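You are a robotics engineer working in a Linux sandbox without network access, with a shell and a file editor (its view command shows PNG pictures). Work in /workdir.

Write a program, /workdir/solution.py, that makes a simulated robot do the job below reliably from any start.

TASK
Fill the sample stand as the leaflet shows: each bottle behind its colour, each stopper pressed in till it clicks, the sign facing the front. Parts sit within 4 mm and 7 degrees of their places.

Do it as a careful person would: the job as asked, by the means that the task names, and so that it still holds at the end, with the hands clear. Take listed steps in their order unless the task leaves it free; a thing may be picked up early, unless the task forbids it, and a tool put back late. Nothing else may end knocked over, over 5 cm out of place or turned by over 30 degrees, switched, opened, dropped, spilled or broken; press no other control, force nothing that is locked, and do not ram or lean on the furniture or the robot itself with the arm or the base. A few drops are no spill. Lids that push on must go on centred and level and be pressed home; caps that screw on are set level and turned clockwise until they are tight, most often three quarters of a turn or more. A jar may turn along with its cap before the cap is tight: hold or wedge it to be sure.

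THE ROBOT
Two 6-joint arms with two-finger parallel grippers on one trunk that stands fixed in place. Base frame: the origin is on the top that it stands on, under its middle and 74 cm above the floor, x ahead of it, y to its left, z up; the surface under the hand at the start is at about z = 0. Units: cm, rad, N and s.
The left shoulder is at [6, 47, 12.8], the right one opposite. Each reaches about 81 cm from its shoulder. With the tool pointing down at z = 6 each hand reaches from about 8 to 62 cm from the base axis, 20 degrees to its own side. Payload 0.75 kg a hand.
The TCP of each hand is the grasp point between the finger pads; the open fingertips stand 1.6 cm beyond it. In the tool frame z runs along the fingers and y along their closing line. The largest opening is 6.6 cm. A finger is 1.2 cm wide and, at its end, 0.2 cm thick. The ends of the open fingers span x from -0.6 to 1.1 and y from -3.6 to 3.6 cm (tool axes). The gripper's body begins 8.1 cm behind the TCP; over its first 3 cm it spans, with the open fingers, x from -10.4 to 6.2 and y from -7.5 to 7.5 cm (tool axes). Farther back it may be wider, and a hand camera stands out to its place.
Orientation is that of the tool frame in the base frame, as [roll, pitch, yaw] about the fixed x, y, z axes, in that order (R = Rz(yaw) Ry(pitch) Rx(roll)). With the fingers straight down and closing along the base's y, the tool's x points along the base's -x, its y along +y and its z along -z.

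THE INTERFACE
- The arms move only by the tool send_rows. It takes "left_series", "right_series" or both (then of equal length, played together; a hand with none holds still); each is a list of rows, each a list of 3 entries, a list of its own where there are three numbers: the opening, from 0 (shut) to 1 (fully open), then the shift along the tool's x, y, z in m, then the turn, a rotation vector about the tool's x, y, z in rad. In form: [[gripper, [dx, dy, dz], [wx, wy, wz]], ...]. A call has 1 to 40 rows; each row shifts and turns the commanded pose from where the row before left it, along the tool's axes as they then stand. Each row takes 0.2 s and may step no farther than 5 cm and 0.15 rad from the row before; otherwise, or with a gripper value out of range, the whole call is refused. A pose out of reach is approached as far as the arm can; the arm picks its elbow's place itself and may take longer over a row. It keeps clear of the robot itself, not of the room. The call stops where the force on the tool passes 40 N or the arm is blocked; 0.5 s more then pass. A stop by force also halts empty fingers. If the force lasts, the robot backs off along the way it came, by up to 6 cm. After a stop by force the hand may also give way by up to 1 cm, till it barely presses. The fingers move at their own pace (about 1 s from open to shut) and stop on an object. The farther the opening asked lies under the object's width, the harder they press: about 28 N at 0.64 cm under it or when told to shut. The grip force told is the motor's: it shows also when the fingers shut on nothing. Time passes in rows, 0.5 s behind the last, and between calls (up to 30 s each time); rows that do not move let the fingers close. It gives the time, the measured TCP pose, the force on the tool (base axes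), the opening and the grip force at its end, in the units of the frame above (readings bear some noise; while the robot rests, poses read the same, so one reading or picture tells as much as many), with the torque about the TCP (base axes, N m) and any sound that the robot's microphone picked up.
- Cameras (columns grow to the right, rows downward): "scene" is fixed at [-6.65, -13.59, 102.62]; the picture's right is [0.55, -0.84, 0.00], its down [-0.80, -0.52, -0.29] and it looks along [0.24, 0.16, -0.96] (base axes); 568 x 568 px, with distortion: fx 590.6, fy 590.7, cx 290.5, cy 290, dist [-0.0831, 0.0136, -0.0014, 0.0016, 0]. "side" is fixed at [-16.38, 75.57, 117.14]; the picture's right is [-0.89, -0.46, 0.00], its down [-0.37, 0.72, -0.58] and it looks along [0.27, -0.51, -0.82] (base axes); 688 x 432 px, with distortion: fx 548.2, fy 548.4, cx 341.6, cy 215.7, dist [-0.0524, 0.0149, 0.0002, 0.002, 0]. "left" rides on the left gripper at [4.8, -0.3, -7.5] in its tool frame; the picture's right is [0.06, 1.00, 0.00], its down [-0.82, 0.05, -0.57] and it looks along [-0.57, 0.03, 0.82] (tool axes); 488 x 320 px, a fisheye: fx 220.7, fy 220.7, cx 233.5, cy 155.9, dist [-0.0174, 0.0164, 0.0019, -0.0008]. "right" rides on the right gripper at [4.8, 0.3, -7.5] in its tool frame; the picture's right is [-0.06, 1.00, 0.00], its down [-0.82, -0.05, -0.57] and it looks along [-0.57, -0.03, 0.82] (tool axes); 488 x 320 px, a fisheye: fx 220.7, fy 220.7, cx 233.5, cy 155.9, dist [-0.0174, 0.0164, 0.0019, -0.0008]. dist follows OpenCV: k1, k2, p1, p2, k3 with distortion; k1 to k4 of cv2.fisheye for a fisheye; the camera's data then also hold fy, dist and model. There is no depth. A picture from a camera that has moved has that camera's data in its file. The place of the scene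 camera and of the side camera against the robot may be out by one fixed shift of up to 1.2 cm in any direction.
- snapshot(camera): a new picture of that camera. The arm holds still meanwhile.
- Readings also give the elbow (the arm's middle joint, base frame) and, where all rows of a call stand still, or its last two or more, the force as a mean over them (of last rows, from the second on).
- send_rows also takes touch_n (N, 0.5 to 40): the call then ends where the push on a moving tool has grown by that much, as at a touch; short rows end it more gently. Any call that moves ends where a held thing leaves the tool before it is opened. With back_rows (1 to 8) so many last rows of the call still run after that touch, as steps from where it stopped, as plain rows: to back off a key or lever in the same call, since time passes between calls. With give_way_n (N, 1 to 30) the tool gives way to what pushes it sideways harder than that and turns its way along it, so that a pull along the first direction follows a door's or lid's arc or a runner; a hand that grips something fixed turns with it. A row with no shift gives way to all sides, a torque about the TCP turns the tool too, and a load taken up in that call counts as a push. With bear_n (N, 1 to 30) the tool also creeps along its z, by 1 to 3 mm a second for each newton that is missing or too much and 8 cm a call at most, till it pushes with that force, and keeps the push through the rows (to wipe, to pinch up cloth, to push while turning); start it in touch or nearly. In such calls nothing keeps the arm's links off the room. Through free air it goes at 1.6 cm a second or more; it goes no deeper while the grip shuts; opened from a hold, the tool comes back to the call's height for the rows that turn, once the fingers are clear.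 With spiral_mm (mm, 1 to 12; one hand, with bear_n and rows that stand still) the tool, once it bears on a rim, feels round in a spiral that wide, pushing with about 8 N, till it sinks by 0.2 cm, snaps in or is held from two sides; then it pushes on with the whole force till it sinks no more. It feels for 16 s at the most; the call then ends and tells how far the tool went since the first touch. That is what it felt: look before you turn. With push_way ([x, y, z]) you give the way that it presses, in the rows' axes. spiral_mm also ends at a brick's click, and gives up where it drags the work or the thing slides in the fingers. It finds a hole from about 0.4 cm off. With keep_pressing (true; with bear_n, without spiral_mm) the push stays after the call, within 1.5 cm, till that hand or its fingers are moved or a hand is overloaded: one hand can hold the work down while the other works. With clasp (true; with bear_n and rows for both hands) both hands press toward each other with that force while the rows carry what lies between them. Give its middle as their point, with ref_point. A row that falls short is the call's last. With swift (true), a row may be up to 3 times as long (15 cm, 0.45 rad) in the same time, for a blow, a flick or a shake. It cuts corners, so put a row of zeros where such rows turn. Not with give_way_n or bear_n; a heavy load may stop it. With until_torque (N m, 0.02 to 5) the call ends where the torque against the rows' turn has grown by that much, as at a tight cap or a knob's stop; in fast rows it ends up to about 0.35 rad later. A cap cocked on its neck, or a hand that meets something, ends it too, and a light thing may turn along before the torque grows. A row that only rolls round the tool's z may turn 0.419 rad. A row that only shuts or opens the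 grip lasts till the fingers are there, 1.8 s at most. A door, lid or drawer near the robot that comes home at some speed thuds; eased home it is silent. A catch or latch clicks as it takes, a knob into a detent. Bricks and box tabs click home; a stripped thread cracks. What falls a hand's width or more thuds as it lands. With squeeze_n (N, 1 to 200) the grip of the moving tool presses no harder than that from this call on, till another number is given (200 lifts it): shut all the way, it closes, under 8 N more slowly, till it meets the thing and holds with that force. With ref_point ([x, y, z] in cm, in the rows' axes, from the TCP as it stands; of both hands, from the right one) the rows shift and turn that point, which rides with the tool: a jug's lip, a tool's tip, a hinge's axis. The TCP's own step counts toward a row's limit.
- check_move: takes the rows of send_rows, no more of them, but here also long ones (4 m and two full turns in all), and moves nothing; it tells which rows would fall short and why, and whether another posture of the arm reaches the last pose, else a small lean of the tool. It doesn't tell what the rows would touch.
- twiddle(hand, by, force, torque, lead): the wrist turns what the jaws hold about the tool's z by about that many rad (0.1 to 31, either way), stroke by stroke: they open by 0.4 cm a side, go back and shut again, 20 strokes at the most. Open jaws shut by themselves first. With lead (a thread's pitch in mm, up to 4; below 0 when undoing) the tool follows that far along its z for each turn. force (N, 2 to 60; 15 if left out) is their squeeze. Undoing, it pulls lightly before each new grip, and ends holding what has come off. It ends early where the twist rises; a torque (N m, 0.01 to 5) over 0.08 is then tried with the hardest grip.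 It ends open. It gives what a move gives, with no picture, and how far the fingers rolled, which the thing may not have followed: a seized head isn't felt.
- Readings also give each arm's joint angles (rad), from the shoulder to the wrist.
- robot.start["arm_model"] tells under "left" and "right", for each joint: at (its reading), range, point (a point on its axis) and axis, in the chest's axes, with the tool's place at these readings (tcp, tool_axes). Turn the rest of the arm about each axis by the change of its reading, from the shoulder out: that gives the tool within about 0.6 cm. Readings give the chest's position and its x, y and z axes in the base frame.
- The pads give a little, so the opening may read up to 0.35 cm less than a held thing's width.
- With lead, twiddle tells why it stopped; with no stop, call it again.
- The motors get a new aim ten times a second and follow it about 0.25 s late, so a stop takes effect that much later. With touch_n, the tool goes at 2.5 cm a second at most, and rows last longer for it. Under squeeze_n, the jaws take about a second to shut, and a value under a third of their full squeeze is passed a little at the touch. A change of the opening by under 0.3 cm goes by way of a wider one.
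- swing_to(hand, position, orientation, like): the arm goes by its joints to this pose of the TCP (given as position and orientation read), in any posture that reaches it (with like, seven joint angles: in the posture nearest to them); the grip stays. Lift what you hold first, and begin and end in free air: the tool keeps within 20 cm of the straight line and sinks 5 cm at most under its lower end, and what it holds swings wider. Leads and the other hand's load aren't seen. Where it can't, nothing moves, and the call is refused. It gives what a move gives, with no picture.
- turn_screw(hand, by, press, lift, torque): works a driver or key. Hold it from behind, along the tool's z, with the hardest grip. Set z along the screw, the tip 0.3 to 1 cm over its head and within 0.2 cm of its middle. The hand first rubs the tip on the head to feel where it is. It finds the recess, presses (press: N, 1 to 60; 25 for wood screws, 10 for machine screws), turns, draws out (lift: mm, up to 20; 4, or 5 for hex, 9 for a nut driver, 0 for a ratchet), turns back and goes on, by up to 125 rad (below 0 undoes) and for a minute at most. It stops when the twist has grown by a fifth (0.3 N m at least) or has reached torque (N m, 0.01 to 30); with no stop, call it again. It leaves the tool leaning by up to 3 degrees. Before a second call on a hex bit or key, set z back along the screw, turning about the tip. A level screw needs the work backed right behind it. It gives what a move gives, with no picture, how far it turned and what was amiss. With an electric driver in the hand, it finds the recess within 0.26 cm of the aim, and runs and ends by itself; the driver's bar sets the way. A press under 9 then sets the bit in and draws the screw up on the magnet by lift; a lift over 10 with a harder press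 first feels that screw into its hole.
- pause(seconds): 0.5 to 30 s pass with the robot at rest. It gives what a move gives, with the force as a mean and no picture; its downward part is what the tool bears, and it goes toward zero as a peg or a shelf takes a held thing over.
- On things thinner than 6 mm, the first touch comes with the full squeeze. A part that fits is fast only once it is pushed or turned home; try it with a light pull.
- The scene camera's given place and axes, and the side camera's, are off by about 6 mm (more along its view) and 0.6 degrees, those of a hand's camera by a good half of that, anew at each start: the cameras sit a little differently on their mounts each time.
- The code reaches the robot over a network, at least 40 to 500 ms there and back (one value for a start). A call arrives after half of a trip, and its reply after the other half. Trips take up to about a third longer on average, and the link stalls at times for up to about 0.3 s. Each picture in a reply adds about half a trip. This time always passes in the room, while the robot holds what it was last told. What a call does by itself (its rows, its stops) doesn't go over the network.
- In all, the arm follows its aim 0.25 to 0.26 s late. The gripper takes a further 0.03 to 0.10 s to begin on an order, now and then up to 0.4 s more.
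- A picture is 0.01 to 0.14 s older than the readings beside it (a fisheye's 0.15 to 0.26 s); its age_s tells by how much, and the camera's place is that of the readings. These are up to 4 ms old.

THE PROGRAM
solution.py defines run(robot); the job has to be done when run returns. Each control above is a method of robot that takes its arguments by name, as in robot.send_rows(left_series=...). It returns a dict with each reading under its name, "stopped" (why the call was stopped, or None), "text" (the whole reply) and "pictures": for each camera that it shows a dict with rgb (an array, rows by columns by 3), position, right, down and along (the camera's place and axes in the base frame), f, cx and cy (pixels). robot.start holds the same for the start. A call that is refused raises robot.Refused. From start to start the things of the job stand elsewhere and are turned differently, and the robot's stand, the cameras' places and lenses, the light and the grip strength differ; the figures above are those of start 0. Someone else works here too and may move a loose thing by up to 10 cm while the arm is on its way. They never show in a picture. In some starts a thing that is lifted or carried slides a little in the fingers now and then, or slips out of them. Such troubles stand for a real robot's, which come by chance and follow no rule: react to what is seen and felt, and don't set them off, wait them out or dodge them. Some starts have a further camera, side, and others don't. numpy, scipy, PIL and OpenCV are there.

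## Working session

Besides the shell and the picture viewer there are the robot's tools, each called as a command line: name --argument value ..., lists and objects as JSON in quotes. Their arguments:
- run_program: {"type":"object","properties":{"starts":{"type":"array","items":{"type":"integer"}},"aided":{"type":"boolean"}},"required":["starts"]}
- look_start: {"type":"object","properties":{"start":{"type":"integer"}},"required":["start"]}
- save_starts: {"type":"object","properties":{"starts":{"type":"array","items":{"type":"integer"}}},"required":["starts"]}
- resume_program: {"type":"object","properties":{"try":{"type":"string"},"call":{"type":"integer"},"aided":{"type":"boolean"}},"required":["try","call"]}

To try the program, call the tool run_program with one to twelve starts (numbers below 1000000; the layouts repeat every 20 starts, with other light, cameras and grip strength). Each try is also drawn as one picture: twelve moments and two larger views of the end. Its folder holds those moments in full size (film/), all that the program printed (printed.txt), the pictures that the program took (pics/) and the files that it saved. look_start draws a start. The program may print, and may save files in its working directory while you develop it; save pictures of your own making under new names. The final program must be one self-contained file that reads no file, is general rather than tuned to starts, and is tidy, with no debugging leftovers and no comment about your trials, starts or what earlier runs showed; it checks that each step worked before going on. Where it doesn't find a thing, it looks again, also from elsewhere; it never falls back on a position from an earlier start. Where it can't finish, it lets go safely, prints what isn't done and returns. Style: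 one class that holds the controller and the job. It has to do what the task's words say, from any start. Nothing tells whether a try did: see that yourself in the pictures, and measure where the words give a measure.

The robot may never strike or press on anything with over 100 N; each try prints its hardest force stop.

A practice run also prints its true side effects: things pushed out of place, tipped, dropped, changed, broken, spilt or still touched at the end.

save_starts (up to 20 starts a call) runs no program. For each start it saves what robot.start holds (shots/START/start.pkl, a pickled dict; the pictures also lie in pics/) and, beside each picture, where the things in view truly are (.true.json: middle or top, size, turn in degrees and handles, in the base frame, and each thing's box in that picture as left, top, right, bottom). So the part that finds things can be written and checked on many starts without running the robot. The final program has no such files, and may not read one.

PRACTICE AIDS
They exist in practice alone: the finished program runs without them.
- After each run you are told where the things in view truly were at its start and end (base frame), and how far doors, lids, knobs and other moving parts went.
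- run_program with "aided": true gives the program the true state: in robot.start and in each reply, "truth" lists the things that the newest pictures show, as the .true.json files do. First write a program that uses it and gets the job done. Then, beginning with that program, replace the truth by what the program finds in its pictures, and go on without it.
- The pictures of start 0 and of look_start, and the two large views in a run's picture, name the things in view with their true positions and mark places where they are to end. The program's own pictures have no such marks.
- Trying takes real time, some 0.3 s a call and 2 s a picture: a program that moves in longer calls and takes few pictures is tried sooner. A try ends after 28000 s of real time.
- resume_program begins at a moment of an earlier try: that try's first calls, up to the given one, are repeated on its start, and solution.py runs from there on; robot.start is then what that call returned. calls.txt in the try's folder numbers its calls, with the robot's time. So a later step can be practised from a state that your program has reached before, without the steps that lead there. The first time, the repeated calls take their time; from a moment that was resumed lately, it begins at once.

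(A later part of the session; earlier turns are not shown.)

```bash
cd /workdir; cat src/a_geom.py src/b_cam.py src/c_models.py
```

```text
"""Fill the sample stand: six bottles, six stoppers and the sign, in the leaflet's order.

Lengths are in cm and angles in rad; poses are 4 x 4 matrices in the base frame.
The arms read some degrees off, so one Kalman filter learns their joint offsets and
the camera mounts together with the poses of all things, from edges in the pictures.
A part that no single hand can take all the way is passed on: bottles and stoppers
by way of a free spot on the table, the sign from hand to hand.
"""
from itertools import islice

import cv2
import numpy as np
from scipy.spatial.transform import Rotation

HANDS = ('left', 'right')
OTHER = {'left': 'right', 'right': 'left'}
SIDE = {'left': 1, 'right': -1}
X, Y, Z = np.eye(3)
inv = np.linalg.inv
norm = np.linalg.norm


# ------------------------------------------------------------------ poses

def turn(vector):
    return cv2.Rodrigues(np.asarray(vector, float))[0]


def frame(place=(0, 0, 0), axes=np.eye(3)):
    pose = np.eye(4)
    pose[:3, :3], pose[:3, 3] = axes, place
    return pose


def twist(x):
    return frame(x[:3], turn(x[3:]))


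def untwist(pose):
    return np.r_[pose[:3, 3], Rotation.from_matrix(pose[:3, :3]).as_rotvec()]


def adjoint(pose):
    axes = pose[:3, :3]
    return np.block([[axes, np.cross(pose[:3, 3], axes.T).T], [np.zeros((3, 3)), axes]])


def flat(x, y, yaw=0.0, z=0.0):
    return frame((x, y, z), turn(yaw * Z))


def raised(pose, height):
    return frame(height * Z) @ pose


def apply(pose, points):
    """Points moved by one pose, or by each of a stack of poses."""
    shift = pose[:, None, :3, 3] if pose.ndim == 3 else pose[:3, 3]
    return np.asarray(points) @ np.swapaxes(pose[..., :3, :3], -1, -2) + shift


def unit(vectors):
    return vectors / (norm(vectors, axis=-1, keepdims=True) + 1e-12)


def wrap(angle):
    return (angle + np.pi) % (2 * np.pi) - np.pi


def heading(vector):
    return np.arctan2(vector[1], vector[0])


def yaw_of(pose):
    return np.arctan2(-pose[0, 1], pose[1, 1])


def tilt_of(pose):
    return np.arccos(np.clip(pose[2, 2], -1, 1))


def circle(count):
    return np.arange(count) * 2 * np.pi / count


def ring(count):
    return np.c_[np.cos(circle(count)), np.sin(circle(count)), np.zeros(count)]


def grid(*axes):
    return np.stack(np.meshgrid(*axes, indexing='ij'), -1).reshape(-1, len(axes)).astype(float)


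def line(start, end, step=2.0, angle=0.12):
    shift = end[:3, 3] - start[:3, 3]
    change = untwist(inv(start) @ end)[3:]
    count = int(max(norm(shift) / step, norm(change) / angle)) + 1
    return [frame(start[:3, 3] + share * shift, start[:3, :3] @ turn(share * change))
            for share in np.arange(1, count + 1) / count]


# ------------------------------------------------------------------ solids

def block(half, low, high, pose=np.eye(4), radius=0.0):
    """An upright box whose upright edges are rounded by the radius."""
    return pose @ frame((low + high) / 2 * Z), np.array([*half, (high - low) / 2]), radius


def post(radius, low, high, pose=np.eye(4)):
    return block((radius, radius), low, high, pose, radius)


def rod(start, end, radius):
    along = unit(end - start)
    across = unit(np.cross(along, (0.01, 0.02, 1)))
    return post(radius, -2, norm(end - start) + 2, frame(start, np.c_[across, np.cross(along, across), along]))


def moved(pose, solids):
    return [(pose @ place, half, radius) for place, half, radius in solids]


def skin(solids):
    """Points over the surface of the solids."""
    parts = []
    for pose, half, radius in solids:
        if radius:
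            points = np.vstack([radius * ring(10) + z * Z for z in np.linspace(-half[2], half[2], 4)])
        else:
            points = grid(*[np.linspace(-size, size, int(size) + 2) for size in half])
        parts.append(apply(pose, points))
    return np.vstack(parts)


def grounded(axes, solids):
    """The pose with these axes at which the solids rest on the table, round the origin."""
    points = apply(frame(axes=axes), skin(solids))
    return frame(-np.r_[points[:, :2].mean(0), points[:, 2].min()], axes)


def distance(points, solids, limit=6.0):
    """Signed distance of each point from the nearest solid, up to the limit."""
    nearest = np.full(points.shape[:-1], limit)
    low, high = points.reshape(-1, 3).min(0), points.reshape(-1, 3).max(0)
    for pose, half, radius in solids:
        extent = abs(pose[:3, :3]) @ half + limit
        if np.any(pose[:3, 3] + extent < low) or np.any(pose[:3, 3] - extent > high):
            continue
        x, y, z = np.moveaxis(abs((points - pose[:3, 3]) @ pose[:3, :3]) - half + (radius, radius, 0), -1, 0)
        side = np.hypot(np.maximum(x, 0), np.maximum(y, 0)) + np.minimum(np.maximum(x, y), 0) - radius
        outside = np.hypot(np.maximum(side, 0), np.maximum(z, 0))
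        nearest = np.minimum(nearest, outside + np.minimum(np.maximum(side, z), 0))
    return nearest


def blocked(eye, points, solids):
    """Which of the points a solid hides from the eye."""
    hidden = np.zeros(len(points), bool)
    end = 1 - 0.25 / norm(points - eye, axis=1)
    for pose, half, radius in solids:
        if radius:
            pose = pose @ flat(0, 0, heading((eye - pose[:3, 3]) @ pose[:3, :3]))
        start, way = (eye - pose[:3, 3]) @ pose[:3, :3], (points - eye) @ pose[:3, :3] + 1e-9
        size = half + (0.1, 0.1, 0)
        a, b = (-size - start) / way, (size - start) / way
        enter, leave = np.minimum(a, b).max(1), np.maximum(a, b).min(1)
        hidden |= (enter < leave) & (enter > 0) & (enter < end)
    return hidden


# ------------------------------------------------------------------ arm and hand

UPPER_ARM, FOREARM, HAND_LENGTH, WRIST_REACH = np.array([5.955, 0, 30.0]), 30.0, 19.97, 60.1
JOINT_MIN = np.array([-2.6, -1.7, 0.42, -2.9, 0.15, -2.95])
JOINT_MAX = np.array([2.6, 1.19, 3.05, 2.9, 2.15, 2.95])
COMFORT = np.array([0.3, 0.3, 0.85, 0.4, 0.4, 0.6, 0.3, 0.15, 0.3, 0.4, 0.3, 0.6])     # margins to these limits
FULL_OPENING = 6.6
PAD = np.array([0.27, 0, 1.0])      # where the fingers press, in the tool frame
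ARM_BASE = [post(11.5, 0, 1.5), post(7.0, 1.5, 8), post(6.0, 8, 17), block((7, 5), 0, 6, frame(-13 * X))]
BASE_GUARD = [post(11.5, 0, 8), post(8.6, 0, 19)]       # within this the robot may refuse a pose
TRUNK = [post(5.5, 0, 23), rod(9 * Z, 60 * Z - 17 * X, 4)]
GRIPPER = [block((5.1, 7.5), -12.5, -8.1, frame(1.1 * X)), block((3.8, 3.0), -14.5, -8.1, frame(-7.7 * X)),
           block((1.5, 1.5), -9, -7, frame(4.8 * X))]
# Rows of z, least and greatest x, and how far a finger's faces lie outside the opening there.
FINGER = ((1.6, -0.2, 0.8, 0, 0.45), (0.6, -0.5, 1.1, 0.1, 0.8), (-0.5, -0.9, 1.3, 0.2, 1.2),
          (-1.6, -1.3, 1.5, 0.3, 1.7), (-2.8, -1.7, 1.9, 0.4, 2.9), (-4.3, -2.2, 2.1, 0.6, 4.0),
          (-6.2, -2.8, 2.3, 0.8, 4.2))


def tool(place, yaw, lean=0.0):
    """Fingers down, the camera looking toward yaw, the fingertips leaning that way."""
    return frame(place, turn(yaw * Z) @ turn(-lean * Y) @ np.diag([-1.0, 1, -1]))


def pinch(place, yaw, lean):
    """The tool's pose with its pads at the place."""
    return tool(place, yaw, lean) @ frame(-PAD)


def viewpoint(point, yaw, reach, slant):
    """The tool's pose with the camera seeing the point clear of the fingers, at a slant from straight down."""
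    eye = point - reach * turn(yaw * Z) @ (np.sin(slant), 0, -np.cos(slant))
    return tool(eye, yaw, slant - 0.35) @ frame((-4.8, 0, 7.5))


def forward(hand, q):
    """Tool pose, elbow and wrist for six joint angles, measured from the shoulder."""
    sign = -SIDE[hand]
    axes = turn(sign * q[0] * Z) @ turn(q[1] * Y)
    elbow = axes @ UPPER_ARM
    axes = axes @ turn(q[2] * Y)
    wrist = elbow + FOREARM * axes[:, 2]
    axes = axes @ turn(sign * q[3] * Z) @ turn(q[4] * Y) @ turn(sign * q[5] * Z)
    return frame(wrist + HAND_LENGTH * axes[:, 2], axes), elbow, wrist


def backward(hand, pose):
    """Elbow-up joint angles for a tool pose measured from the shoulder."""
    sign = -SIDE[hand]
    wrist = pose[:3, 3] - HAND_LENGTH * pose[:3, 2]
    upper, crank = norm(UPPER_ARM), np.arctan2(UPPER_ARM[0], UPPER_ARM[2])
    cosine = (wrist @ wrist - upper ** 2 - FOREARM ** 2) / (2 * upper * FOREARM)
    bend = np.arccos(np.clip(cosine, -1, 1))
    waist = heading(wrist)
    lift = (np.arctan2(norm(wrist[:2]), wrist[2]) - crank
            - np.arctan2(FOREARM * np.sin(bend), upper + FOREARM * np.cos(bend)))
    rest = (turn(waist * Z) @ turn((lift + bend + crank) * Y)).T @ pose[:3, :3]
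    return np.array([sign * waist, lift, bend + crank, sign * heading(rest[:, 2]),
                     tilt_of(rest), sign * np.arctan2(rest[2, 1], -rest[2, 0])])


def within_limits(hand, pose):
    """The nearest pose, measured from the shoulder, that the arm can take."""
    wrist = apply(pose, -HAND_LENGTH * Z)
    pose = frame(-max(norm(wrist) - WRIST_REACH, 0) * unit(wrist)) @ pose
    return forward(hand, np.clip(backward(hand, pose), JOINT_MIN, JOINT_MAX))[0]


def fingers(opening):
    return [block((x, y / 2), low, high, frame(side * (opening + y) / 2 * Y))
            for side in (-1, 1) for x, y, low, high in ((1.3, 1.4, -1.6, 1.6), (2.5, 4.2, -8.1, -1.6))]


def hand_points(opening):
    """Points over the fingers and the gripper, in the tool frame, and the room that each needs."""
    points = [skin(GRIPPER), grid([-3, 3], [-3, 3], [-15, -18, -21])]
    for z, low, high, inner, outer in FINGER:
        across = opening / 2 + np.linspace(inner, outer, 3)
        points.append(grid(np.linspace(low, high, 3), np.r_[across, -across], [z]))
    points = np.vstack(points)
    return points, np.interp(points[:, 2], (-8, 0.6, 1.6), (0.8, 0.25, 0.1))


def rows(poses, opening):
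    """The rows of a series that leads from pose to pose."""
    steps = [untwist(inv(a) @ b) for a, b in zip(poses, poses[1:])]
    return [[float(np.clip(opening / FULL_OPENING, 0, 1)), (step[:3] / 100).tolist(), step[3:].tolist()]
            for step in steps]


def arc(start, end, pivot):
    """Poses from start to end that swing round the pivot and never turn the wrist through its stop."""
    def polar(pose):
        wrist = pose[:3, 3] - HAND_LENGTH * pose[:3, 2] - pivot
        return np.array([heading(wrist), norm(wrist[:2]), wrist[2], wrap(yaw_of(pose) - heading(wrist))])

    first, way = polar(start), polar(end) - polar(start)
    lean = [turn(-yaw_of(pose) * Z) @ pose[:3, :3] for pose in (start, end)]
    change = Rotation.from_matrix(lean[0].T @ lean[1]).as_rotvec()
    length = norm([way[0] * (first[1] + max(way[1], 0)), way[1], way[2]]) + HAND_LENGTH * norm(change)
    count = int(max(length / 3.0, (abs(way[0] + way[3]) + norm(change)) / 0.13)) + 1
    poses = []
    for share in np.arange(1, count + 1) / count:
        bearing, radius, z, yaw = first + share * way
        axes = turn((bearing + yaw) * Z) @ lean[0] @ turn(share * change)
        wrist = pivot + (radius * np.cos(bearing), radius * np.sin(bearing), z)
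        poses.append(frame(wrist + HAND_LENGTH * axes[:, 2], axes))
    return poses


# ------------------------------------------------------------------ pictures

# Colours as they look once the picture is balanced on the table top.
RGB = {name: np.array(colour, float) for name, colour in {
    'table': (75, 125, 112), 'wood': (165, 142, 82), 'dark': (40, 36, 28), 'paper': (166, 180, 159),
    'purple': (66, 42, 52), 'tray': (100, 97, 73), 'cork': (125, 96, 60), 'plug': (165, 155, 120),
    'glass': (135, 165, 155),
    'red patch': (190, 78, 60), 'yellow patch': (217, 212, 60), 'orange patch': (215, 142, 50),
    'green patch': (74, 138, 81), 'brown patch': (118, 84, 58), 'black patch': (62, 69, 64),
    'red label': (125, 57, 46), 'yellow label': (132, 128, 28), 'orange label': (148, 90, 23),
    'green label': (51, 96, 53), 'brown label': (79, 57, 38), 'black label': (46, 53, 49),
    'red spice': (104, 107, 89), 'yellow spice': (148, 148, 95), 'orange spice': (170, 139, 87),
    'green spice': (134, 121, 91), 'brown spice': (122, 108, 91), 'black spice': (90, 97, 87)}.items()}


def camera_pose(picture):
    axes = np.c_[picture['right'], picture['down'], picture['along']]
    return frame(picture['position'], Rotation.from_matrix(axes).as_matrix())


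def project(view, points):
    """Pixels of points that are given in the camera's frame."""
    a, b, depth = np.moveaxis(points, -1, 0)
    k = view['dist']
    if view['model'] == 'fisheye':
        radius = np.hypot(a, b) + 1e-9
        angle = np.arctan2(radius, depth)
        t = np.minimum(angle, 1.5) ** 2
        scale = angle * (1 + t * (k[0] + t * (k[1] + t * (k[2] + t * k[3])))) / radius
        x, y = a * scale, b * scale
    else:
        a, b = a / np.maximum(depth, 1e-3), b / np.maximum(depth, 1e-3)
        t = np.minimum(a * a + b * b, 1.5)
        scale = 1 + t * (k[0] + t * (k[1] + t * k[4]))
        x = a * scale + 2 * k[2] * a * b + k[3] * (t + 2 * a * a)
        y = b * scale + k[2] * (t + 2 * b * b) + 2 * k[3] * a * b
    return np.stack([view['f'] * x + view['cx'], view['fy'] * y + view['cy']], -1)


def cells(view, poses, points):
    """Row and column indices of the points, placed by each pose; those outside fall on the border."""
    where = project(view, apply(inv(view['pose']) @ poses, points))
    where = np.clip(where + 0.5, 0, np.subtract(view['free'].shape[::-1], 1)).astype(int)
    return where[..., 1], where[..., 0]


def sample(image, where):
    """Bilinear samples of an image at a rows x columns x 2 array of pixels."""
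    where = where.astype(np.float32)
    return cv2.remap(image, where[..., 0], where[..., 1], cv2.INTER_LINEAR)


def table_gain(view, points):
    """The gain per channel that gives the table top, which most of the points show, its usual colour, or None."""
    rgb, where = cv2.blur(view['rgb'], (5, 5)).astype(float), cells(view, np.eye(4)[None], points)
    shown = rgb[where][view['free'][where] > 0]
    if len(shown) < 40:
        return None
    red, green, blue = np.moveaxis(rgb * RGB['table'] / (np.median(shown, axis=0) + 1), -1, 0)
    teal = (green > 1.25 * red) & (blue > 1.12 * red) & (blue > 0.68 * green) & (green > 45)
    return RGB['table'] / np.median(rgb[teal], axis=0) if teal.mean() > 0.02 else None


def tint(rgb):
    """Two numbers for the hue and one, of little weight, for the brightness."""
    log = np.log(np.asarray(rgb, np.float32) + 12)
    return np.stack([log[..., 0] - log[..., 1] + 0.06, log[..., 2] - log[..., 1] + 0.1, 0.2 * log.mean(-1)], -1)


def likeness(view, colour):
    """From 0 to 1, how much each pixel looks like the named colour; a burnt-out channel may be brighter."""
    if colour not in view['likeness']:
        image, burnt, wanted = view['image'], view['burnt'], tint(RGB[colour])
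        light = np.sum(image * ~burnt, -1) / (~burnt @ RGB[colour] + 1)
        shown = tint(np.maximum(image, burnt * light[..., None] * RGB[colour]))
        tolerance = 0.11 + 0.3 * norm(wanted[:2])
        view['likeness'][colour] = np.exp(-np.sum((shown - wanted) ** 2, -1) / tolerance ** 2)
< truncated lines 358-504 >
...2.5 * Y))],
    'sign': [block(SIGN_HALF[:2], 0, 2 * SIGN_HALF[2])],
    'bottle': [post(1.7, 0, 6.7), post(1.25, 6.7, 8.2)],
    'stopper': [post(0.9, 0, 1.1), post(1.35, 1.1, 2.6)]}
CORE = {'stand': (0, 2.2, STAND_TOP), 'tray': (0, 0, 1.8), 'leaflet': (0, -4, 11), 'sign': (0, 0, 14),
        'bottle': (0, 0, 5.5), 'stopper': (0, 0, 2.3)}
RESTS = {**dict.fromkeys(('stand', 'leaflet'), [flat(0, 0, yaw) for yaw in circle(64)]),
         **dict.fromkeys(('tray', 'sign'), [flat(0, 0, yaw) for yaw in circle(48)[:24]]),
         **dict.fromkeys(ROUND, [np.eye(4)])}
RESTS['sign'] = [raised(pose, 0.45) for pose in RESTS['sign']]
FALLEN = {kind: [flat(0, 0, yaw) @ grounded(turn(tilt * Y), SOLIDS[kind])
                 for tilt in tilts for yaw in circle(24 if 0 < tilt < 3 else 1)]
          for kind, tilts in (('bottle', (0, np.pi, np.pi / 2)), ('stopper', (0, np.pi, np.pi / 2, 1.03)))}
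SUPPORTS = {'tray': ('tray', 1.4), 'stand': ('wood', STAND_TOP)}       # colour and height
LEAST_EDGES = {'stand': 32, 'sign': 25, 'bottle': 20, 'stopper': 12}
LEAST_SHARE = {'stand': 0.5, 'sign': 0.4, 'bottle': 0.42, 'stopper': 0.5}
SURE_SHARE = 0.55                   # of the edges of a thing that is found anew
FINGER_LINES = np.array([[(0.628, 0, 1.481), (-0.112, 0, 1.488)],
                         [(-0.112, 0, 1.488), (-2.704, 0.726, -5.7)],
                         [(0.858, 0.121, 1.6), (1.697, 1.973, -2.6)]])
GLASS = np.array([0.3, 0.5, 0.8])   # the step of colour into glass
FROM_CORK, FROM_PURPLE = (-0.5, 0.5, 0.7), (-0.35, 0.9, 0.05)


def rectangle(x, y, z, half, spacing):
    """Points round a level rectangle, with their directions and outward directions."""
    points, outward = [], []
    for axis, other in ((0, 1), (1, 0)):
        count = int(2 * half[other] / spacing) + 1
        for side in (-1, 1):
            for share in (np.arange(count) + 0.5) / count * 2 - 1:
                out = side * np.eye(3)[axis]
                points.append((x, y, z) + half[axis] * out + share * (half[other] - 0.15) * np.eye(3)[other])
                outward.append(out)
    return np.array(points), np.cross(Z, outward), np.array(outward)


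def hoop(radius, z, count=32):
    """Points round a level circle, with their directions and outward directions."""
    return radius * ring(count) + z * Z, np.cross(Z, ring(count)), ring(count)


def band(radius, angles, heights):
    return np.array([(radius * np.cos(angle), radius * np.sin(angle), z) for angle in angles for z in heights])


def toward(model, eye):
    """For each edge point, the cosine between its outward direction and the way to the eye."""
    return np.sum(unit(eye - model[:, :3]) * model[:, 6:9], 1)


def belt(eye, radius, z, outward, step, **options):
    """The part in sight of an edge round a cylinder."""
    model = edges(*hoop(radius, z), step, **options)
    model = model[toward(model, eye) > 0.08]
    model[:, 6:9] = outward
    return model


def flanks(eye, radius, low, high, step, **options):
    """The two straight outlines of a cylinder."""
    spread = np.arccos(min(radius / (norm(eye[:2]) + 1e-9), 1))
    parts = []
    for angle in (heading(eye) - spread, heading(eye) + spread):
        points = band(radius, [angle], np.arange(low, high, 0.35))
        parts.append(edges(points, Z, band(1, [angle], [0]), step, **options))
    return np.vstack(parts)[:None if spread > 0.7 else 0]


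STAND_PRINT = np.vstack(
    [edges(hole + hoop(HOLE_RADIUS, STAND_TOP, 20)[0], *hoop(1, 0, 20)[1:], RGB['wood'] - RGB['dark'], weight=0.3)
     for hole in HOLES]
    + [edges(*rectangle(hole[0], PATCH_Y, STAND_TOP, PATCH_HALF, 0.5), RGB['wood'] - RGB[colour + ' patch'])
       for hole, colour in zip(HOLES, BOTTLES)]
    + [edges(*rectangle(0, SLOT_Y, STAND_TOP, SLOT_HALF, 0.7), RGB['wood'] - RGB['dark'])])
STAND_RIM = edges(*rectangle(0, 0, STAND_TOP, STAND_HALF, 0.8), RGB['table'] - RGB['wood'], weight=0.6)


def stand_outline(eye):
    return np.vstack([STAND_PRINT, STAND_RIM[toward(STAND_RIM, eye) < 0]])


def bottle_outline(eye, colour):
    label, spice = RGB[colour + ' label'], RGB[colour + ' spice']
    parts = [belt(eye, 1.722, 2.76, -Z, spice - label), belt(eye, 1.722, 5.67, Z, spice - label),
             flanks(eye, 1.722, 3.0, 5.6, RGB['table'] - label, purity=0.2),
             belt(eye, 1.71, 0.34, -Z, unit(RGB['table'] - spice) + unit(RGB['dark'] - spice), purity=0.2)]
    if unit(eye - 8.2 * Z)[2] > 0.5:
        parts += [edges(*hoop(1.26, 8.18), -GLASS, weight=0.6), edges(*hoop(0.996, 8.18), GLASS, weight=0.6)]
    else:
        parts.append(flanks(eye, 1.26, 7.1, 8.1, -GLASS))
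    return np.vstack(parts)


def stopper_outline(eye):
    parts = [flanks(eye, 1.355, 1.25, 2.4, FROM_CORK, purity=0)]
    for radius, z, side in ((1.35, 2.49, 1), (1.34, 1.065, -1)):
        rim = edges(*hoop(radius, z), FROM_CORK, purity=0)
        parts.append(rim[toward(rim, eye) * side * (eye[2] - z) < 0])
    return np.vstack(parts)


SIGN_LABEL = edges(*[part @ turn(-np.pi / 2 * X) for part in rectangle(0, 11.71, SIGN_HALF[1], (9.72, 2.41), 0.8)],
                   RGB['purple'] - RGB['paper'])


def sign_outline(eye):
    """The edges of the board that have the background beside them and, from the front, those of its label."""
    middle = SIGN_HALF[2] * Z
    parts = [SIGN_LABEL] if unit(eye - middle)[1] < -0.3 else []
    for axis in range(3):
        a, b = (axis + 1) % 3, (axis + 2) % 3
        for side_a, side_b in grid([-1, 1], [-1, 1]):
            shown = [side * (eye - middle)[k] > SIGN_HALF[k] for k, side in ((a, side_a), (b, side_b))]
            if shown[0] != shown[1]:
                out_a, out_b = side_a * np.eye(3)[a], side_b * np.eye(3)[b]
                along = np.linspace(-1, 1, int(4 * SIGN_HALF[axis]) + 3) * (SIGN_HALF[axis] - 0.2)
                points = middle + SIGN_HALF * (out_a + out_b) + np.outer(along, np.eye(3)[axis])
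                parts.append(edges(points, np.eye(3)[axis], out_b if shown[0] else out_a, FROM_PURPLE, purity=0))
    model = np.vstack(parts)
    return model[abs(np.sum(unit(eye - model[:, :3]) * model[:, 3:6], 1)) < 0.93]


def finger_lines(opening, side):
    return (FINGER_LINES + opening / 2 * Y) * (1, side, 1)


def mask_hand(view, mount, opening):
    """Take the fingers and the rim of the lens out of the free part of a hand camera's picture."""
    rows, columns = np.indices(view['free'].shape)
    view['free'][np.hypot(columns - view['cx'], rows - view['cy']) > 1.08 * view['f']] = 0
    for side in (-1, 1):
        (tip, corner), (_, root), (_, knuckle) = project(view, apply(inv(mount), finger_lines(opening, side)))
        outside = view['cx'] + side * 300
        shape = np.int32([tip, corner, root, (root[0], 400), (outside, 400), (outside, knuckle[1] - 18),
                          knuckle + (side * 15, -6), knuckle])
        cv2.fillPoly(view['free'], [shape], 0)
        cv2.polylines(view['free'], [shape], True, 0, 7)


def finger_outline(opening):
    parts = []
    for side in (-1, 1):
        shares = (np.linspace(0.2, 0.8, 6), np.linspace(0.05, 0.9, 22), np.linspace(0.06, 0.8, 18))
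        for (a, b), share, outward in zip(finger_lines(opening, side), shares, (-side * Y, -side * Y, X)):
            parts.append(edges(a + share[:, None] * (b - a), b - a, outward, (1, 1.2, 1)))
    return np.vstack(parts)


OUTLINES = {'stand': stand_outline, 'sign': sign_outline, **dict.fromkeys(STOPPERS, stopper_outline),
            **{colour: lambda eye, colour=colour: bottle_outline(eye, colour) for colour in BOTTLES}}

# Coloured marks by which things are searched for; the x of a round thing faces the camera.
MARKS = {
    'stand': [(grid(hole[0] + np.array([-1.2, 0, 1.2]), PATCH_Y + np.array([-0.3, 0.3]), [STAND_TOP]),
               colour + ' patch', 0.5) for hole, colour in zip(HOLES, BOTTLES)]
    + [(np.vstack([grid(np.linspace(-15.6, 15.6, 13), [2.2], [STAND_TOP]),
                   grid(np.linspace(-15.6, 15.6, 7), [-2.2, -0.6], [STAND_TOP]),
                   grid([-15, -12.5, 12.5, 15], [4.2], [STAND_TOP])]), 'wood', 3),
       (np.vstack([HOLES + STAND_TOP * Z, grid(np.linspace(-9, 9, 7), [SLOT_Y], [STAND_TOP])]), 'wood', -0.6),
       (rectangle(0, 0, 2.0, (19, 7.7), 4)[0], 'wood', -1.2)],
    'tray': [(np.vstack([grid([-7.6, -2.75, 2.75, 7.6], [-4.8, -1.5, 1.5, 4.8], [1.8]),
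                         grid([-5.5, 0, 5.5], [0], [1.8])]), 'tray', 2),
             (TRAY_SEATS + 2.5 * Z, 'cork', 0.7),
             (rectangle(0, 0, 0.9, (9.6, 6.8), 3)[0], 'table', 1.5)],
    'leaflet': [(apply(LEAFLET_FACE, grid(np.linspace(-20, 20, 9), [0], [1, 5, 12, 20, 28])), 'paper', 2),
                (apply(LEAFLET_FACE, grid([-22, 22], [0], [2, 6, 10])), 'paper', -1),
                (grid(np.linspace(-20, 20, 9), [-10.6], [0]), 'table', 1)],
    'sign': [(grid(np.linspace(-9.4, 9.4, 7), [0], [3.5, 6, 8.3, 14.3]), 'purple', 3),
             (np.vstack([grid([-10.7, 10.7], [0], [4, 8, 12, 14]),
                         grid(np.linspace(-9, 9, 5), [-1.4, 1.4], [2.4])]), 'purple', -1.5),
             (grid(np.linspace(-11, 11, 6), [-1.4, 1.4], [2.4]), 'table', -1)],
    **dict.fromkeys(STOPPERS, [(np.vstack([hoop(1.0, 2.6, 8)[0], hoop(0.4, 2.6, 4)[0]]), 'cork', 2),
                               (band(1.9, np.linspace(1.2, 5.08, 8), [2.6]), 'cork', -1.5),
                               (band(2.0, np.linspace(-0.8, 0.8, 3), [1.1]), 'cork', -0.5)]),
    **{colour: [(band(1.7, np.linspace(-0.9, 0.9, 5), [3.4, 5.0]), colour + ' label', 2),
                (np.vstack([band(1.5, np.linspace(-1.2, 1.2, 5), [6.3]), band(1.7, [-0.5, 0.5], [1.6])]),
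                 colour + ' spice', 2),
                (band(2.4, [-1.5, 1.5], [1.5, 4, 6.5]), 'table', 0.8)] for colour in BOTTLES}}
PRINT_MARKS = [(grid(np.linspace(-8, 8, 9), [0], [9.8, 11.2, 12.8]), 'purple', -1)]


# Radius, top and colour of each section of a round part, from the foot up.
SECTIONS = {**dict.fromkeys(STOPPERS, [(0.85, 1.1, 'plug'), (1.35, 2.6, 'cork')]),
            **{colour: [(1.7, 2.76, colour + ' spice'), (1.7, 5.67, colour + ' label'),
                        (1.7, 6.7, colour + ' spice'), (1.25, 8.2, 'glass')] for colour in BOTTLES}}


def coat(name, eye):
    """Points that are spread evenly over what the eye sees of a round part, and their colours."""
    radii, tops, colours = zip(*SECTIONS[name])
    sight = unit(tops[-1] / 2 * Z - eye)
    across = unit(np.cross(sight, (0.01, 0.02, 1)))
    span, depths = (np.linspace(-1, 1, count) * (tops[-1] / 2 + 0.6) for count in (21, 50))
    rays = tops[-1] / 2 * Z + grid(span, span, depths) @ [across, np.cross(sight, across), sight]
    section = np.searchsorted((0, *tops), rays[:, 2])
    inside = (norm(rays[:, :2], axis=1) < np.take((0, *radii, 0), section)).reshape(-1, len(depths))
    first = (inside & (inside.cumsum(1) == 1)).ravel()
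    return [(rays[first & (section == k + 1)], colour) for k, colour in enumerate(colours)]


def resemblance(views, name, poses):
    """How many points of a round part the pictures bear out, at each of some nearby poses of one attitude."""
    return np.mean([sum(view['evidence'][colour][cells(view, poses, points)].sum(1)
                        for points, colour in coat(name, apply(inv(poses[len(poses) // 2]), view['pose'][:3, 3])))
                    for view in views], 0)


def faced(view, pose):
    """The sign's pose, turned round if its print is not on the side that was taken for its front."""
    printed = rate(view, PRINT_MARKS, pose[None])[0] > 0
    return pose if printed == (apply(inv(pose), view['pose'][:3, 3])[1] < 0) else pose @ flat(0, 0, np.pi)


def picture_noise(name, seen):
    """The covariance of one picture's fit; the sign's distance shows poorly, and so does its face if seen edge-on."""
    spread = np.diag([0.04] * 3 + [0.001] * 3) ** 2
    if name == 'sign':
        sight = np.r_[inv(seen)[:3, 3] - SIGN_HALF[2] * Z, 0, 0, 0]
        spread += np.outer(sight, sight) * 0.025 ** 2
        spread += np.diag([0.6, 0, 0.6, 0, 0.05, 0]) ** 2 * (abs(unit(sight)[1]) < 0.2)
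    return spread


# ------------------------------------------------------------------ how the parts are handled

SEATS = {**{colour: ('stand', frame(hole + HOLE_FLOOR * Z)) for colour, hole in zip(BOTTLES, HOLES)},
         **{stopper: (colour, frame(STOPPER_SEAT * Z)) for stopper, colour in zip(STOPPERS, BOTTLES)},
         'sign': ('stand', frame((0, SLOT_Y, SLOT_FLOOR)))}
DEPTH = {'bottle': STAND_TOP - HOLE_FLOOR, 'stopper': 1.1, 'sign': STAND_TOP - SLOT_FLOOR}
MIDDLE = {'bottle': 4.1, 'stopper': 1.3, 'sign': SIGN_HALF[2]}
PAD_HEIGHT = {'bottle': 4.8, 'stopper': 2.05, 'sign': 12.3}
LYING_PADS = {'bottle': (4.8, 2.0), 'stopper': (2.05,)}
PICK_RISE = {'bottle': 5.2, 'stopper': 2.4, 'sign': 4.0}    # from the grip up to where the fingers are clear
OPENING = {'bottle': 5.0, 'stopper': 4.4, 'sign': 3.0}
WIDTH = {'bottle': (2.9, 3.7), 'stopper': (2.2, 2.9), 'sign': (0.5, 1.0)}
CLEAR_HEIGHT = 13.0     # of a part's foot over the filled stand
SETTLE_RISE, PUSH_LENGTH = 2.0, 9.0
LEANS, LYING_LEANS = (0, 0.2, 0.35, 0.5, 0.6, -0.2, -0.4), (0, 0.3, 0.55, 0.75, 0.95, -0.3, -0.55, -0.7)
SIGN_GRIPS = [pinch((x, 0, PAD_HEIGHT['sign']), yaw, lean)
              for x, yaw, lean in grid((-8.3, -6, -4, -2, 0, 2, 4, 6, 8.3), (0, np.pi), (-0.3, 0, 0.25, 0.45, 0.65))]
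MEETINGS = [flat(x, y, yaw, 14.0) for x, y, yaw in grid((20, 28), (-7, 0, 7), circle(12))]
PASSING_COST, LAYING_COST = 2.5, 10.0
LAID = {kind: [grounded(turn(side * tilt * Y), SOLIDS[kind]) for side in (-1, 1)]
        for kind, tilt in (('bottle', np.pi / 2), ('stopper', 1.9))}     # an inverted stopper tips over from here
SLIDES = [frame(PAD + (x, 0, z), turn(pitch * Y)) @ frame(-PAD)
          for x, z, pitch in ((0, 0.7, 0), (0, 1.4, 0), (0, -0.7, 0), (0.7, 0, 0), (-0.7, 0, 0),
                              (0, 0, 0.2), (0, 0, -0.2), (0, 0, 0.4), (0, 0, -0.4))]
SIGN_LEANS = (-0.07, -0.035, 0, 0.035, 0.07)        # that the slot allows
FEET = {**dict.fromkeys(ROUND, np.zeros((1, 3))), 'sign': grid([-7, 7], [0], [0])}
CALIBRATION_VIEWS = ((0, 30, 0.45), (0.9, 26, 0.35), (-0.9, 26, 0.35), (0, 23, 0.8), (0.5, 30, 0.7), (-0.5, 30, 0.7))
LOOKOUTS = np.array([(42, 45, 0), (42, 18, 0), (12, 20, 0), (20, 62, 0), (25, -5, 0)])


def awkwardness(held):
    """A cost for holding a part aslant or off its middle."""
    grip = inv(held)
    return 2.5 * tilt_of(grip @ np.diag([1, -1, -1, 1])) ** 2 + 0.025 * norm(apply(grip, PAD)[:2]) ** 2


def centred(held, kind):
    """A part's pose in the tool frame once the fingers have squared and centred it."""
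    if kind in ROUND:
        change = np.cross(held[:3, 2], unit(held[:3, 2] * (1, 0, 1)))
        held = held @ flat(0, 0, -np.arctan2(held[1, 0], held[1, 1]))
    else:
        change = np.cross(held[:3, 1], np.sign(held[1, 1]) * Y)
    held = frame(PAD, turn(change)) @ frame(-PAD) @ held
    return frame(-held[1, 3] * Y) @ held
```

```bash
cd /workdir; cat src/d_see.py
```

```text
# ------------------------------------------------------------------ the filter's make-up

# An arm's errors: joint offsets, shift of its base, sag of two joints, offsets that wander with the posture.
WANDER = np.array([0.002, 0.003, 0.003, 0.005, 0.005, 0.005])
ARM_SIGMA = np.r_[[0.008] * 3, [0.045] * 3, [0.8] * 3, 0.004, 0.004, WANDER]
EYE = {camera: camera + ' camera' for camera in ('scene', 'side') + HANDS}
SIZES = {**dict.fromkeys(HANDS, len(ARM_SIGMA)), **dict.fromkeys([*EYE.values(), *KIND], 6)}
STATES = sum(SIZES.values())
INDEX = {name: slice(end - SIZES[name], end) for name, end in zip(SIZES, np.cumsum(list(SIZES.values())))}
TABLE = (34, 0), (40, 70)       # middle and half size of the part that is searched
TABLE_TOP = square((30, 0), (30, 65), 2.5)
STEP = {'stand': 1.2, 'tray': 1.0, 'leaflet': 1.5, 'sign': 0.8, 'bottle': 0.6, 'stopper': 0.5}
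RATING = {'stand': 0.3, 'tray': 0.45, 'leaflet': 0.4, 'sign': 0.15, 'bottle': 0.25, 'stopper': 0.3}
FAINT_RATING, LEAST_RESEMBLANCE = 0.2, {'bottle': 20, 'stopper': 45}


def sigma(level, height, tilt, yaw, pose=np.eye(4)):
    """The covariance of a pose, in its own frame."""
    change = adjoint(frame(axes=pose[:3, :3].T))
    return change @ np.diag([level, level, height, tilt, tilt, yaw]) ** 2 @ change.T


class SampleStandJob:
    """Sees the things, moves the arms and does the job."""

    def __init__(self, robot):
        self.robot, self.reply = robot, robot.start
        self.arm = {hand: np.zeros(len(ARM_SIGMA)) for hand in HANDS}
        self.spread = np.zeros((STATES, STATES))
        self.parent, self.local, self.gain, self.shoulder = {}, {}, {}, {}
        for hand in HANDS:
            self.spread[INDEX[hand], INDEX[hand]] = np.diag(ARM_SIGMA ** 2)
            self.shoulder[hand] = np.add(self.reply['chest position'], self.reply['arm_model'][hand]['point'][1])
        for camera, picture in self.reply['pictures'].items():
            if camera in HANDS:
                mount = inv(self.reading(camera)) @ camera_pose(picture)
                self.place(EYE[camera], camera, mount, sigma(0.3, 0.3, 0.004, 0.004))
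            else:
                self.place(EYE[camera], None, camera_pose(picture), sigma(1.0, 1.4, 0.012, 0.012))
        self.opening = dict.fromkeys(HANDS, FULL_OPENING)
        self.calibrated, self.done, self.clicked = set(), set(), False
        self.shunned, self.decoys, self.missed = [], [], []     # tool poses, places and parts that came to nothing

    # -------------------------------------------------------------- where things are

    def reading(self, hand):
        axes = Rotation.from_euler('xyz', self.reply[hand + '_orientation']).as_matrix()
        return frame(self.reply[hand + '_position'], axes)

    def joints(self, hand):
        return np.delete(self.reply[hand + '_joint angles'], 2)

    def width(self, hand):
        return self.reply[hand + '_width']

    def accept(self, reply):
        """Take new readings; the farther the joints have gone, the more their offsets have wandered."""
        before = {hand: self.joints(hand) for hand in HANDS}
        self.reply = reply
        self.clicked = self.clicked or 'snap' in reply.get('heard', '')
        for hand in HANDS:
            kept = np.exp(-norm(self.joints(hand) - before[hand]) / 0.8)
            part = slice(INDEX[hand].stop - 6, INDEX[hand].stop)
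            self.arm[hand][-6:] *= kept
            self.spread[part] *= kept
            self.spread[:, part] *= kept
            self.spread[part, part] += (1 - kept ** 2) * np.diag(WANDER ** 2)

    @staticmethod
    def joint_error(q, arm):
        forearm = np.sin(q[1] + q[2])
        return arm[:6] + arm[11:] + (0, arm[9] * (np.sin(q[1] + 0.2) + forearm), arm[10] * forearm, 0, 0, 0)

    def true_tool(self, hand, arm):
        """The pose of the tool, if the arm has these errors."""
        q = self.joints(hand)
        change = forward(hand, q + self.joint_error(q, arm))[0] @ inv(forward(hand, q)[0])
        return frame(self.shoulder[hand] + arm[6:9]) @ change @ frame(-self.shoulder[hand]) @ self.reading(hand)

    def joints_for(self, hand, pose):
        q = backward(hand, frame(-self.shoulder[hand] - self.arm[hand][6:9]) @ pose)
        return q - self.joint_error(q, self.arm[hand])

    def reading_for(self, hand, pose):
        return frame(self.shoulder[hand]) @ forward(hand, self.joints_for(hand, pose))[0]

    def where(self, name):
        """The pose of a hand's tool, a camera or a thing; each rides on its parent, None being the room."""
        if name is None:
            return np.eye(4)
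        if name in HANDS:
            return self.true_tool(name, self.arm[name])
        return self.where(self.parent[name]) @ self.local[name]

    def slope(self, name):
        """How that pose changes, in its own frame, with the filter's state."""
        slope = np.zeros((6, STATES))
        if name in HANDS:
            back, nudges = inv(self.where(name)), 1e-4 * np.eye(len(ARM_SIGMA))
            changes = [untwist(back @ self.true_tool(name, self.arm[name] + nudge)) for nudge in nudges]
            slope[:, INDEX[name]] = 1e4 * np.transpose(changes)
        elif name is not None:
            slope = adjoint(inv(self.local[name])) @ self.slope(self.parent[name])
            slope[:, INDEX[name]] += np.eye(6)
        return slope

    def relation(self, base, name):
        """The pose of one thing in the frame of another, and its slope."""
        pose = inv(self.where(base)) @ self.where(name)
        return pose, self.slope(name) - adjoint(inv(pose)) @ self.slope(base)

    def place(self, name, parent, pose, spread):
        """Know a thing anew."""
        self.parent[name], self.local[name] = parent, pose
        self.spread[INDEX[name]] = self.spread[:, INDEX[name]] = 0
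        self.loosen(name, spread)

    def loosen(self, name, spread):
        self.spread[INDEX[name], INDEX[name]] += spread

    def attach(self, name, parent):
        """Let a thing ride on another from now on."""
        change = np.eye(STATES)
        self.local[name], change[INDEX[name]] = self.relation(parent, name)
        self.parent[name] = parent
        self.spread = change @ self.spread @ change.T

    def forget(self, name):
        for child in [child for child, parent in self.parent.items() if parent == name]:
            self.forget(child)
        self.parent.pop(name, None)
        self.local.pop(name, None)

    def middle(self, name):
        return apply(self.where(name), MIDDLE[KIND[name]] * Z)

    def load(self, hand):
        """The part that the hand holds, or None."""
        return next((name for name in PARTS if self.parent.get(name) == hand), None)

    def rides(self, name, *bases):
        """Whether a thing is one of the bases or rides on one."""
        return name in bases or name in KIND and self.rides(self.parent[name], *bases)

    def solids_of(self, names):
        return [solid for name in names if name in self.local for solid in moved(self.where(name), SOLIDS[KIND[name]])]

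    def solids(self, *left_out):
        """The solids of all things that are known, but for the named ones and what rides on them."""
        return self.solids_of(name for name in KIND
                              if name in self.local and not self.rides(name, *filter(None, left_out)))

    def limb(self, hand, pose=None):
        """The solids of an arm as it stands, or with its tool at the pose."""
        q = self.joints(hand) if pose is None else self.joints_for(hand, pose)
        pose = self.where(hand) if pose is None else pose
        shoulder = self.shoulder[hand] + self.arm[hand][6:9]
        elbow, wrist = shoulder + forward(hand, q)[1:]
        return moved(pose, GRIPPER + fingers(self.width(hand))) + [
            rod(shoulder, elbow, 4), rod(elbow, wrist, 3.5), rod(wrist, apply(pose, -14 * Z), 3.5)]

    def body(self, base=ARM_BASE):
        return TRUNK + [solid for hand in HANDS for solid in moved(flat(*self.shoulder[hand][:2]), base)]

    # -------------------------------------------------------------- seeing

    def look(self, camera):
        """A new picture, balanced, with a mask of the part that is free of the hand's own fingers."""
        view = dict(self.robot.snapshot(camera=camera)['pictures'][camera], camera=camera, likeness={})
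        view['pose'] = self.where(EYE[camera])
        view['lens'] = np.zeros(view['rgb'].shape[:2], np.uint8)
        view['lens'][2:-2, 2:-2] = 255
        view['free'] = view['lens'].copy()
        if camera in HANDS:
            mask_hand(view, self.local[EYE[camera]], self.width(camera))
        gain = table_gain(view, TABLE_TOP[~blocked(view['pose'][:3, 3], TABLE_TOP, self.screens(view, None))])
        if gain is not None:
            self.gain[camera] = gain
        view['image'] = cv2.GaussianBlur((view['rgb'] * self.gain.get(camera, 1.0)).astype(np.float32), (0, 0), 0.7)
        view['burnt'] = cv2.blur(view['rgb'], (3, 3)) > 245
        return view

    def screens(self, view, name):
        """The solids that may hide a thing in the picture, but for those that ride on it."""
        arms = [solid for hand in HANDS if hand != view['camera'] for solid in self.limb(hand)]
        return self.solids(name) + arms + self.body()

    def search(self, view, name, centre, reach, attitudes, barred=()):
        """The rating and the pose at which the picture best shows a thing, within reach of the centre."""
        kind, eye, screens = KIND[name], view['pose'][:3, 3], self.screens(view, name)
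        step = min(STEP[kind], np.min(reach) / 4)
        poses = scatter(square(centre, reach, step), attitudes)
        core = cells(view, poses, [CORE[kind]])
        poses = poses[((view['free'][core] > 0) & (likeness(view, 'table')[core] < 0.6))[:, 0]]
        if len(poses):
            core = apply(poses, [CORE[kind]])[:, 0]
            poses = poses[~blocked(eye, core, screens) & (distance(core, self.solids(name) + list(barred)) > 0.2)]
        if not len(poses):
            return 0.0, None
        for share in (0.5, 0.25, 0.12, 0):
            ratings = rate(view, MARKS[name], facing(poses, eye) if kind in ROUND else poses)
            best = poses[np.argsort(-ratings)[:20]]
            poses = jostle(best, share * step, share * np.array([0] if len(attitudes) == 1 else [-0.1, 0, 0.1]))
        return ratings.max(), best[0]

    def play(self, name):
        """The covariance of the ways in which a thing may have been moved without notice."""
        parent = self.parent[name]
        if parent in HANDS:
            change = adjoint(inv(self.local[name]) @ frame(PAD))
            return change @ np.diag([0.4, 0.03, 0.5, 0.006, 0.1, 0.006]) ** 2 @ change.T
        if parent == 'stand' or parent in BOTTLES:
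            return sigma(0.2, 0.6, 0.04, 0.01)
        return sigma(0.8, 0.02, 0.002, 0.06, self.where(name))

    def outline(self, view, name):
        """A function that gives the edges of a thing which nothing hides from the eye."""
        screens = self.screens(view, name)
        riders = self.solids_of(other for other in self.local if other != name and self.rides(other, name))
        riders = moved(inv(self.where(name)), riders)

        def visible(eye):
            model = OUTLINES[name](eye)
            return model[~blocked(eye, model[:, :3], moved(inv(view['guess']), screens) + riders)]
        return visible

    def in_sight(self, view, name):
        """Whether enough of a thing's edges should show in the picture for it to be fitted."""
        view['guess'] = self.where(name)
        seen = inv(view['pose']) @ view['guess']
        points = self.outline(view, name)(inv(seen)[:3, 3])[:, :3]
        shown = np.sum(view['free'][cells(view, view['guess'][None], points)] > 0)
        return shown > LEAST_EDGES[KIND[name]] / LEAST_SHARE[KIND[name]] and norm(seen[:3, 3]) < 45

    def expect(self, view, name):
        """The pose at which a thing should show in the camera's frame, its slope and its covariance."""
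        seen, slope = self.relation(EYE[view['camera']], name)
        return seen, slope, slope @ self.spread @ slope.T + picture_noise(name, seen)

    def learn(self, view, name, outline, fitted):
        """Update the filter from the edges of a thing that were found at the fitted pose."""
        while True:
            seen, slope, spread = self.expect(view, name)
            _, _, fitted, left = fit_edges(view, seen, spread, outline, (2, 2), fitted)
            gain = self.spread @ slope.T @ inv(spread)
            news = untwist(inv(seen) @ fitted)
            change = gain @ news
            for hand in HANDS:
                self.arm[hand] += change[INDEX[hand]]
            for other in self.local:
                self.local[other] = self.local[other] @ twist(change[INDEX[other]])
            if max(abs(change[INDEX[hand]][:6]).max() for hand in HANDS) < 0.02:
                break
        self.spread = self.spread - gain @ (spread - left) @ gain.T
        self.spread = (self.spread + self.spread.T) / 2
        view['pose'] = self.where(EYE[view['camera']])

    def observe(self, view, name, guesses, least_share):
        """Fit a thing's edges from each guess of its pose, the likeliest first, and learn from the best fit."""
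        seen, _, spread = self.expect(view, name)
        play, outline, fits = self.play(name), self.outline(view, name), []
        for guess in guesses:
            view['guess'], start = guess, inv(view['pose']) @ guess
            widest = np.clip(0.6 * view['f'] / norm(apply(start, CORE[KIND[name]])), 4, 12)
            fits.append(fit_edges(view, start, spread + play, outline, np.geomspace(widest, 2, 6), start))
        favour = 1.8 if self.parent[name] in HANDS else 1.0
        good, share, fitted, left = max(fits, key=lambda fit: fit[0] * fit[1] * (favour if fit is fits[0] else 1))
        view['guess'], news = view['pose'] @ fitted, untwist(inv(seen) @ fitted)
        surprise = news @ np.linalg.solve(spread + left, news) > 25
        if good < LEAST_EDGES[KIND[name]] * (1.5 if surprise else 1) or share < least_share:
            return False
        if surprise:
            self.loosen(name, play * max(1, news @ np.linalg.solve(spread + play, news)))
        self.learn(view, name, outline, fitted)
        return True

    def observe_fingers(self, view):
        """Learn from the fingers' edges how the camera sits on the hand."""
        hand, bare = view['camera'], dict(view, free=view['lens'])
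        model = finger_outline(self.width(hand))
        seen, _, spread = self.expect(view, hand)
        good, share, fitted, _ = fit_edges(bare, seen, spread, lambda eye: model, (24, 24, 16, 12, 8, 5, 3, 2), seen)
        if good < 50 or share < 0.6:
            return False
        self.learn(bare, hand, lambda eye: model, fitted)
        return True

    def track(self, view, name, reach=0.0):
        """Observe a thing where it should be or, as it may have been moved, within reach of there."""
        pose, kind, parent = self.where(name), KIND[name], self.parent[name]
        guesses = [pose]
        if (name, parent) == ('sign', 'stand'):
            guesses += [self.seat(name) @ frame(axes=turn(lean * X)) for lean in SIGN_LEANS]
        if parent in HANDS:
            guesses += [self.where(parent) @ slide @ self.local[name] for slide in SLIDES]
        elif reach:
            turns = [0] if kind in ROUND and tilt_of(pose) < 0.3 else np.arange(-1, 1.01, 0.1) * min(0.2 * reach, 1)
            attitudes = [frame(pose[2, 3] * Z, turn(angle * Z) @ pose[:3, :3]) for angle in turns]
            rating, found = self.search(view, name, pose[:3, 3], reach, attitudes)
            guesses += [found] if rating > RATING[kind] else []
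        return self.observe(view, name, guesses, LEAST_SHARE[kind])

    def follow_tray(self, view):
        """Correct the pose of the tray, which is known by its colours alone, if the picture shows a better one."""
        pose = self.where('tray')
        attitudes = [flat(0, 0, yaw_of(pose) - np.pi / 2) @ rest for rest in RESTS['tray']]
        rating, found = self.search(view, 'tray', pose[:3, 3], 12, attitudes)
        if rating > max(RATING['tray'], rate(view, MARKS['tray'], pose[None])[0] + 0.15):
            self.place('tray', None, found, sigma(0.5, 0.02, 0.002, 0.04))

    def candidates(self, view, name, area, attitudes, least):
        """The few poses in an area at which the picture may show a thing, the best first."""
        barred = list(self.decoys)
        for _ in range(3):
            rating, pose = self.search(view, name, *area, attitudes, barred)
            if rating <= least:
                return
            yield pose
            barred.append(post(3, -4, 4, frame(apply(pose, CORE[KIND[name]]))))

    def discover(self, view, names):
        """Search the whole picture for things that stand on the table, the surest first."""
        for name in sorted(names, key=lambda name: -self.search(view, name, *TABLE, RESTS[KIND[name]])[0]):
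            for pose in self.candidates(view, name, TABLE, RESTS[KIND[name]], RATING[KIND[name]]):
                pose = faced(view, pose) if name == 'sign' else pose
                self.place(name, None, pose, sigma(1.0, 0.02, 0.002, 0.05))
                if name not in OUTLINES or self.observe(view, name, [pose], SURE_SHARE):
                    break
                self.forget(name)

    def suspects(self, view, name):
        """Points at which a picture seems to show a lost round part: on the table, the tray or the stand."""
        kind, found = KIND[name], []
        for base, (_, height) in {None: ('table', 0), **SUPPORTS}.items():
            known = self.solids_of(other for other in KIND if other != base)
            rest = dict(view, free=view['free'] * ~covered(view, known))
            attitudes = [raised(pose, height) for pose in FALLEN[kind][:2] + FALLEN[kind][2:26:2]]
            area = (self.where(base)[:2, 3], 17) if base else TABLE
            found += [apply(pose, MIDDLE[kind] * Z)
                      for pose in self.candidates(rest, name, area, attitudes, FAINT_RATING)]
        return found

    def resting(self, views, name, centre):
        """The resemblance and the pose at which the pictures best show a round part that has fallen near the centre."""
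        middle, places = MIDDLE[KIND[name]] * Z, square(centre, 4.5, 0.45)
        others = self.solids_of(other for other in KIND if other not in SUPPORTS) + self.body()
        for base, (_, height) in SUPPORTS.items():
            places[distance(places + Z, self.solids_of([base])) < 0.3, 2] = height
        for view in views:
            grounds = {colour: covered(view, self.solids_of([base])) for base, (colour, _) in SUPPORTS.items()}
            view['evidence'] = evidence(view, list({colour for *_, colour in SECTIONS[name]}), {'table': 1, **grounds},
                                        (view['free'] > 0) & ~covered(view, others))
        fits = {}
        for attitude in FALLEN[KIND[name]]:
            poses = scatter(places, [attitude])
            for step in (0.3, 0.15, 0):
                scores = resemblance(views, name, poses) * (distance(apply(poses, [middle])[:, 0], others) > 0.6)
                pose = poses[scores.argmax()]
                heights = (-1, 0, 1) if pose[2, 3] > attitude[2, 3] + 0.1 else (0,)
                poses = scatter(step * grid((-1, 0, 1), (-1, 0, 1), heights), [pose])
            fits.setdefault(round(tilt_of(pose), 1), []).append((scores.max(), pose))
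        rivals = [max(alike, key=lambda fit: fit[0]) for alike in fits.values()]
        return max(rivals, key=lambda fit: fit[0] + 0.35 * self.support(views, name, fit[1]))

    def support(self, views, name, pose):
        """How many edges in the pictures speak for a pose of a lost part; an upright one has a head start."""
        self.place(name, None, pose, sigma(0.15, 0.1, 0.05, 0.08, pose))
        count = 18 * (tilt_of(pose) < 0.3)
        for view in views:
            view['guess'], (seen, _, spread) = pose, self.expect(view, name)
            count += fit_edges(view, seen, spread, self.outline(view, name), (3, 2, 2), seen)[0]
        self.forget(name)
        return count
```

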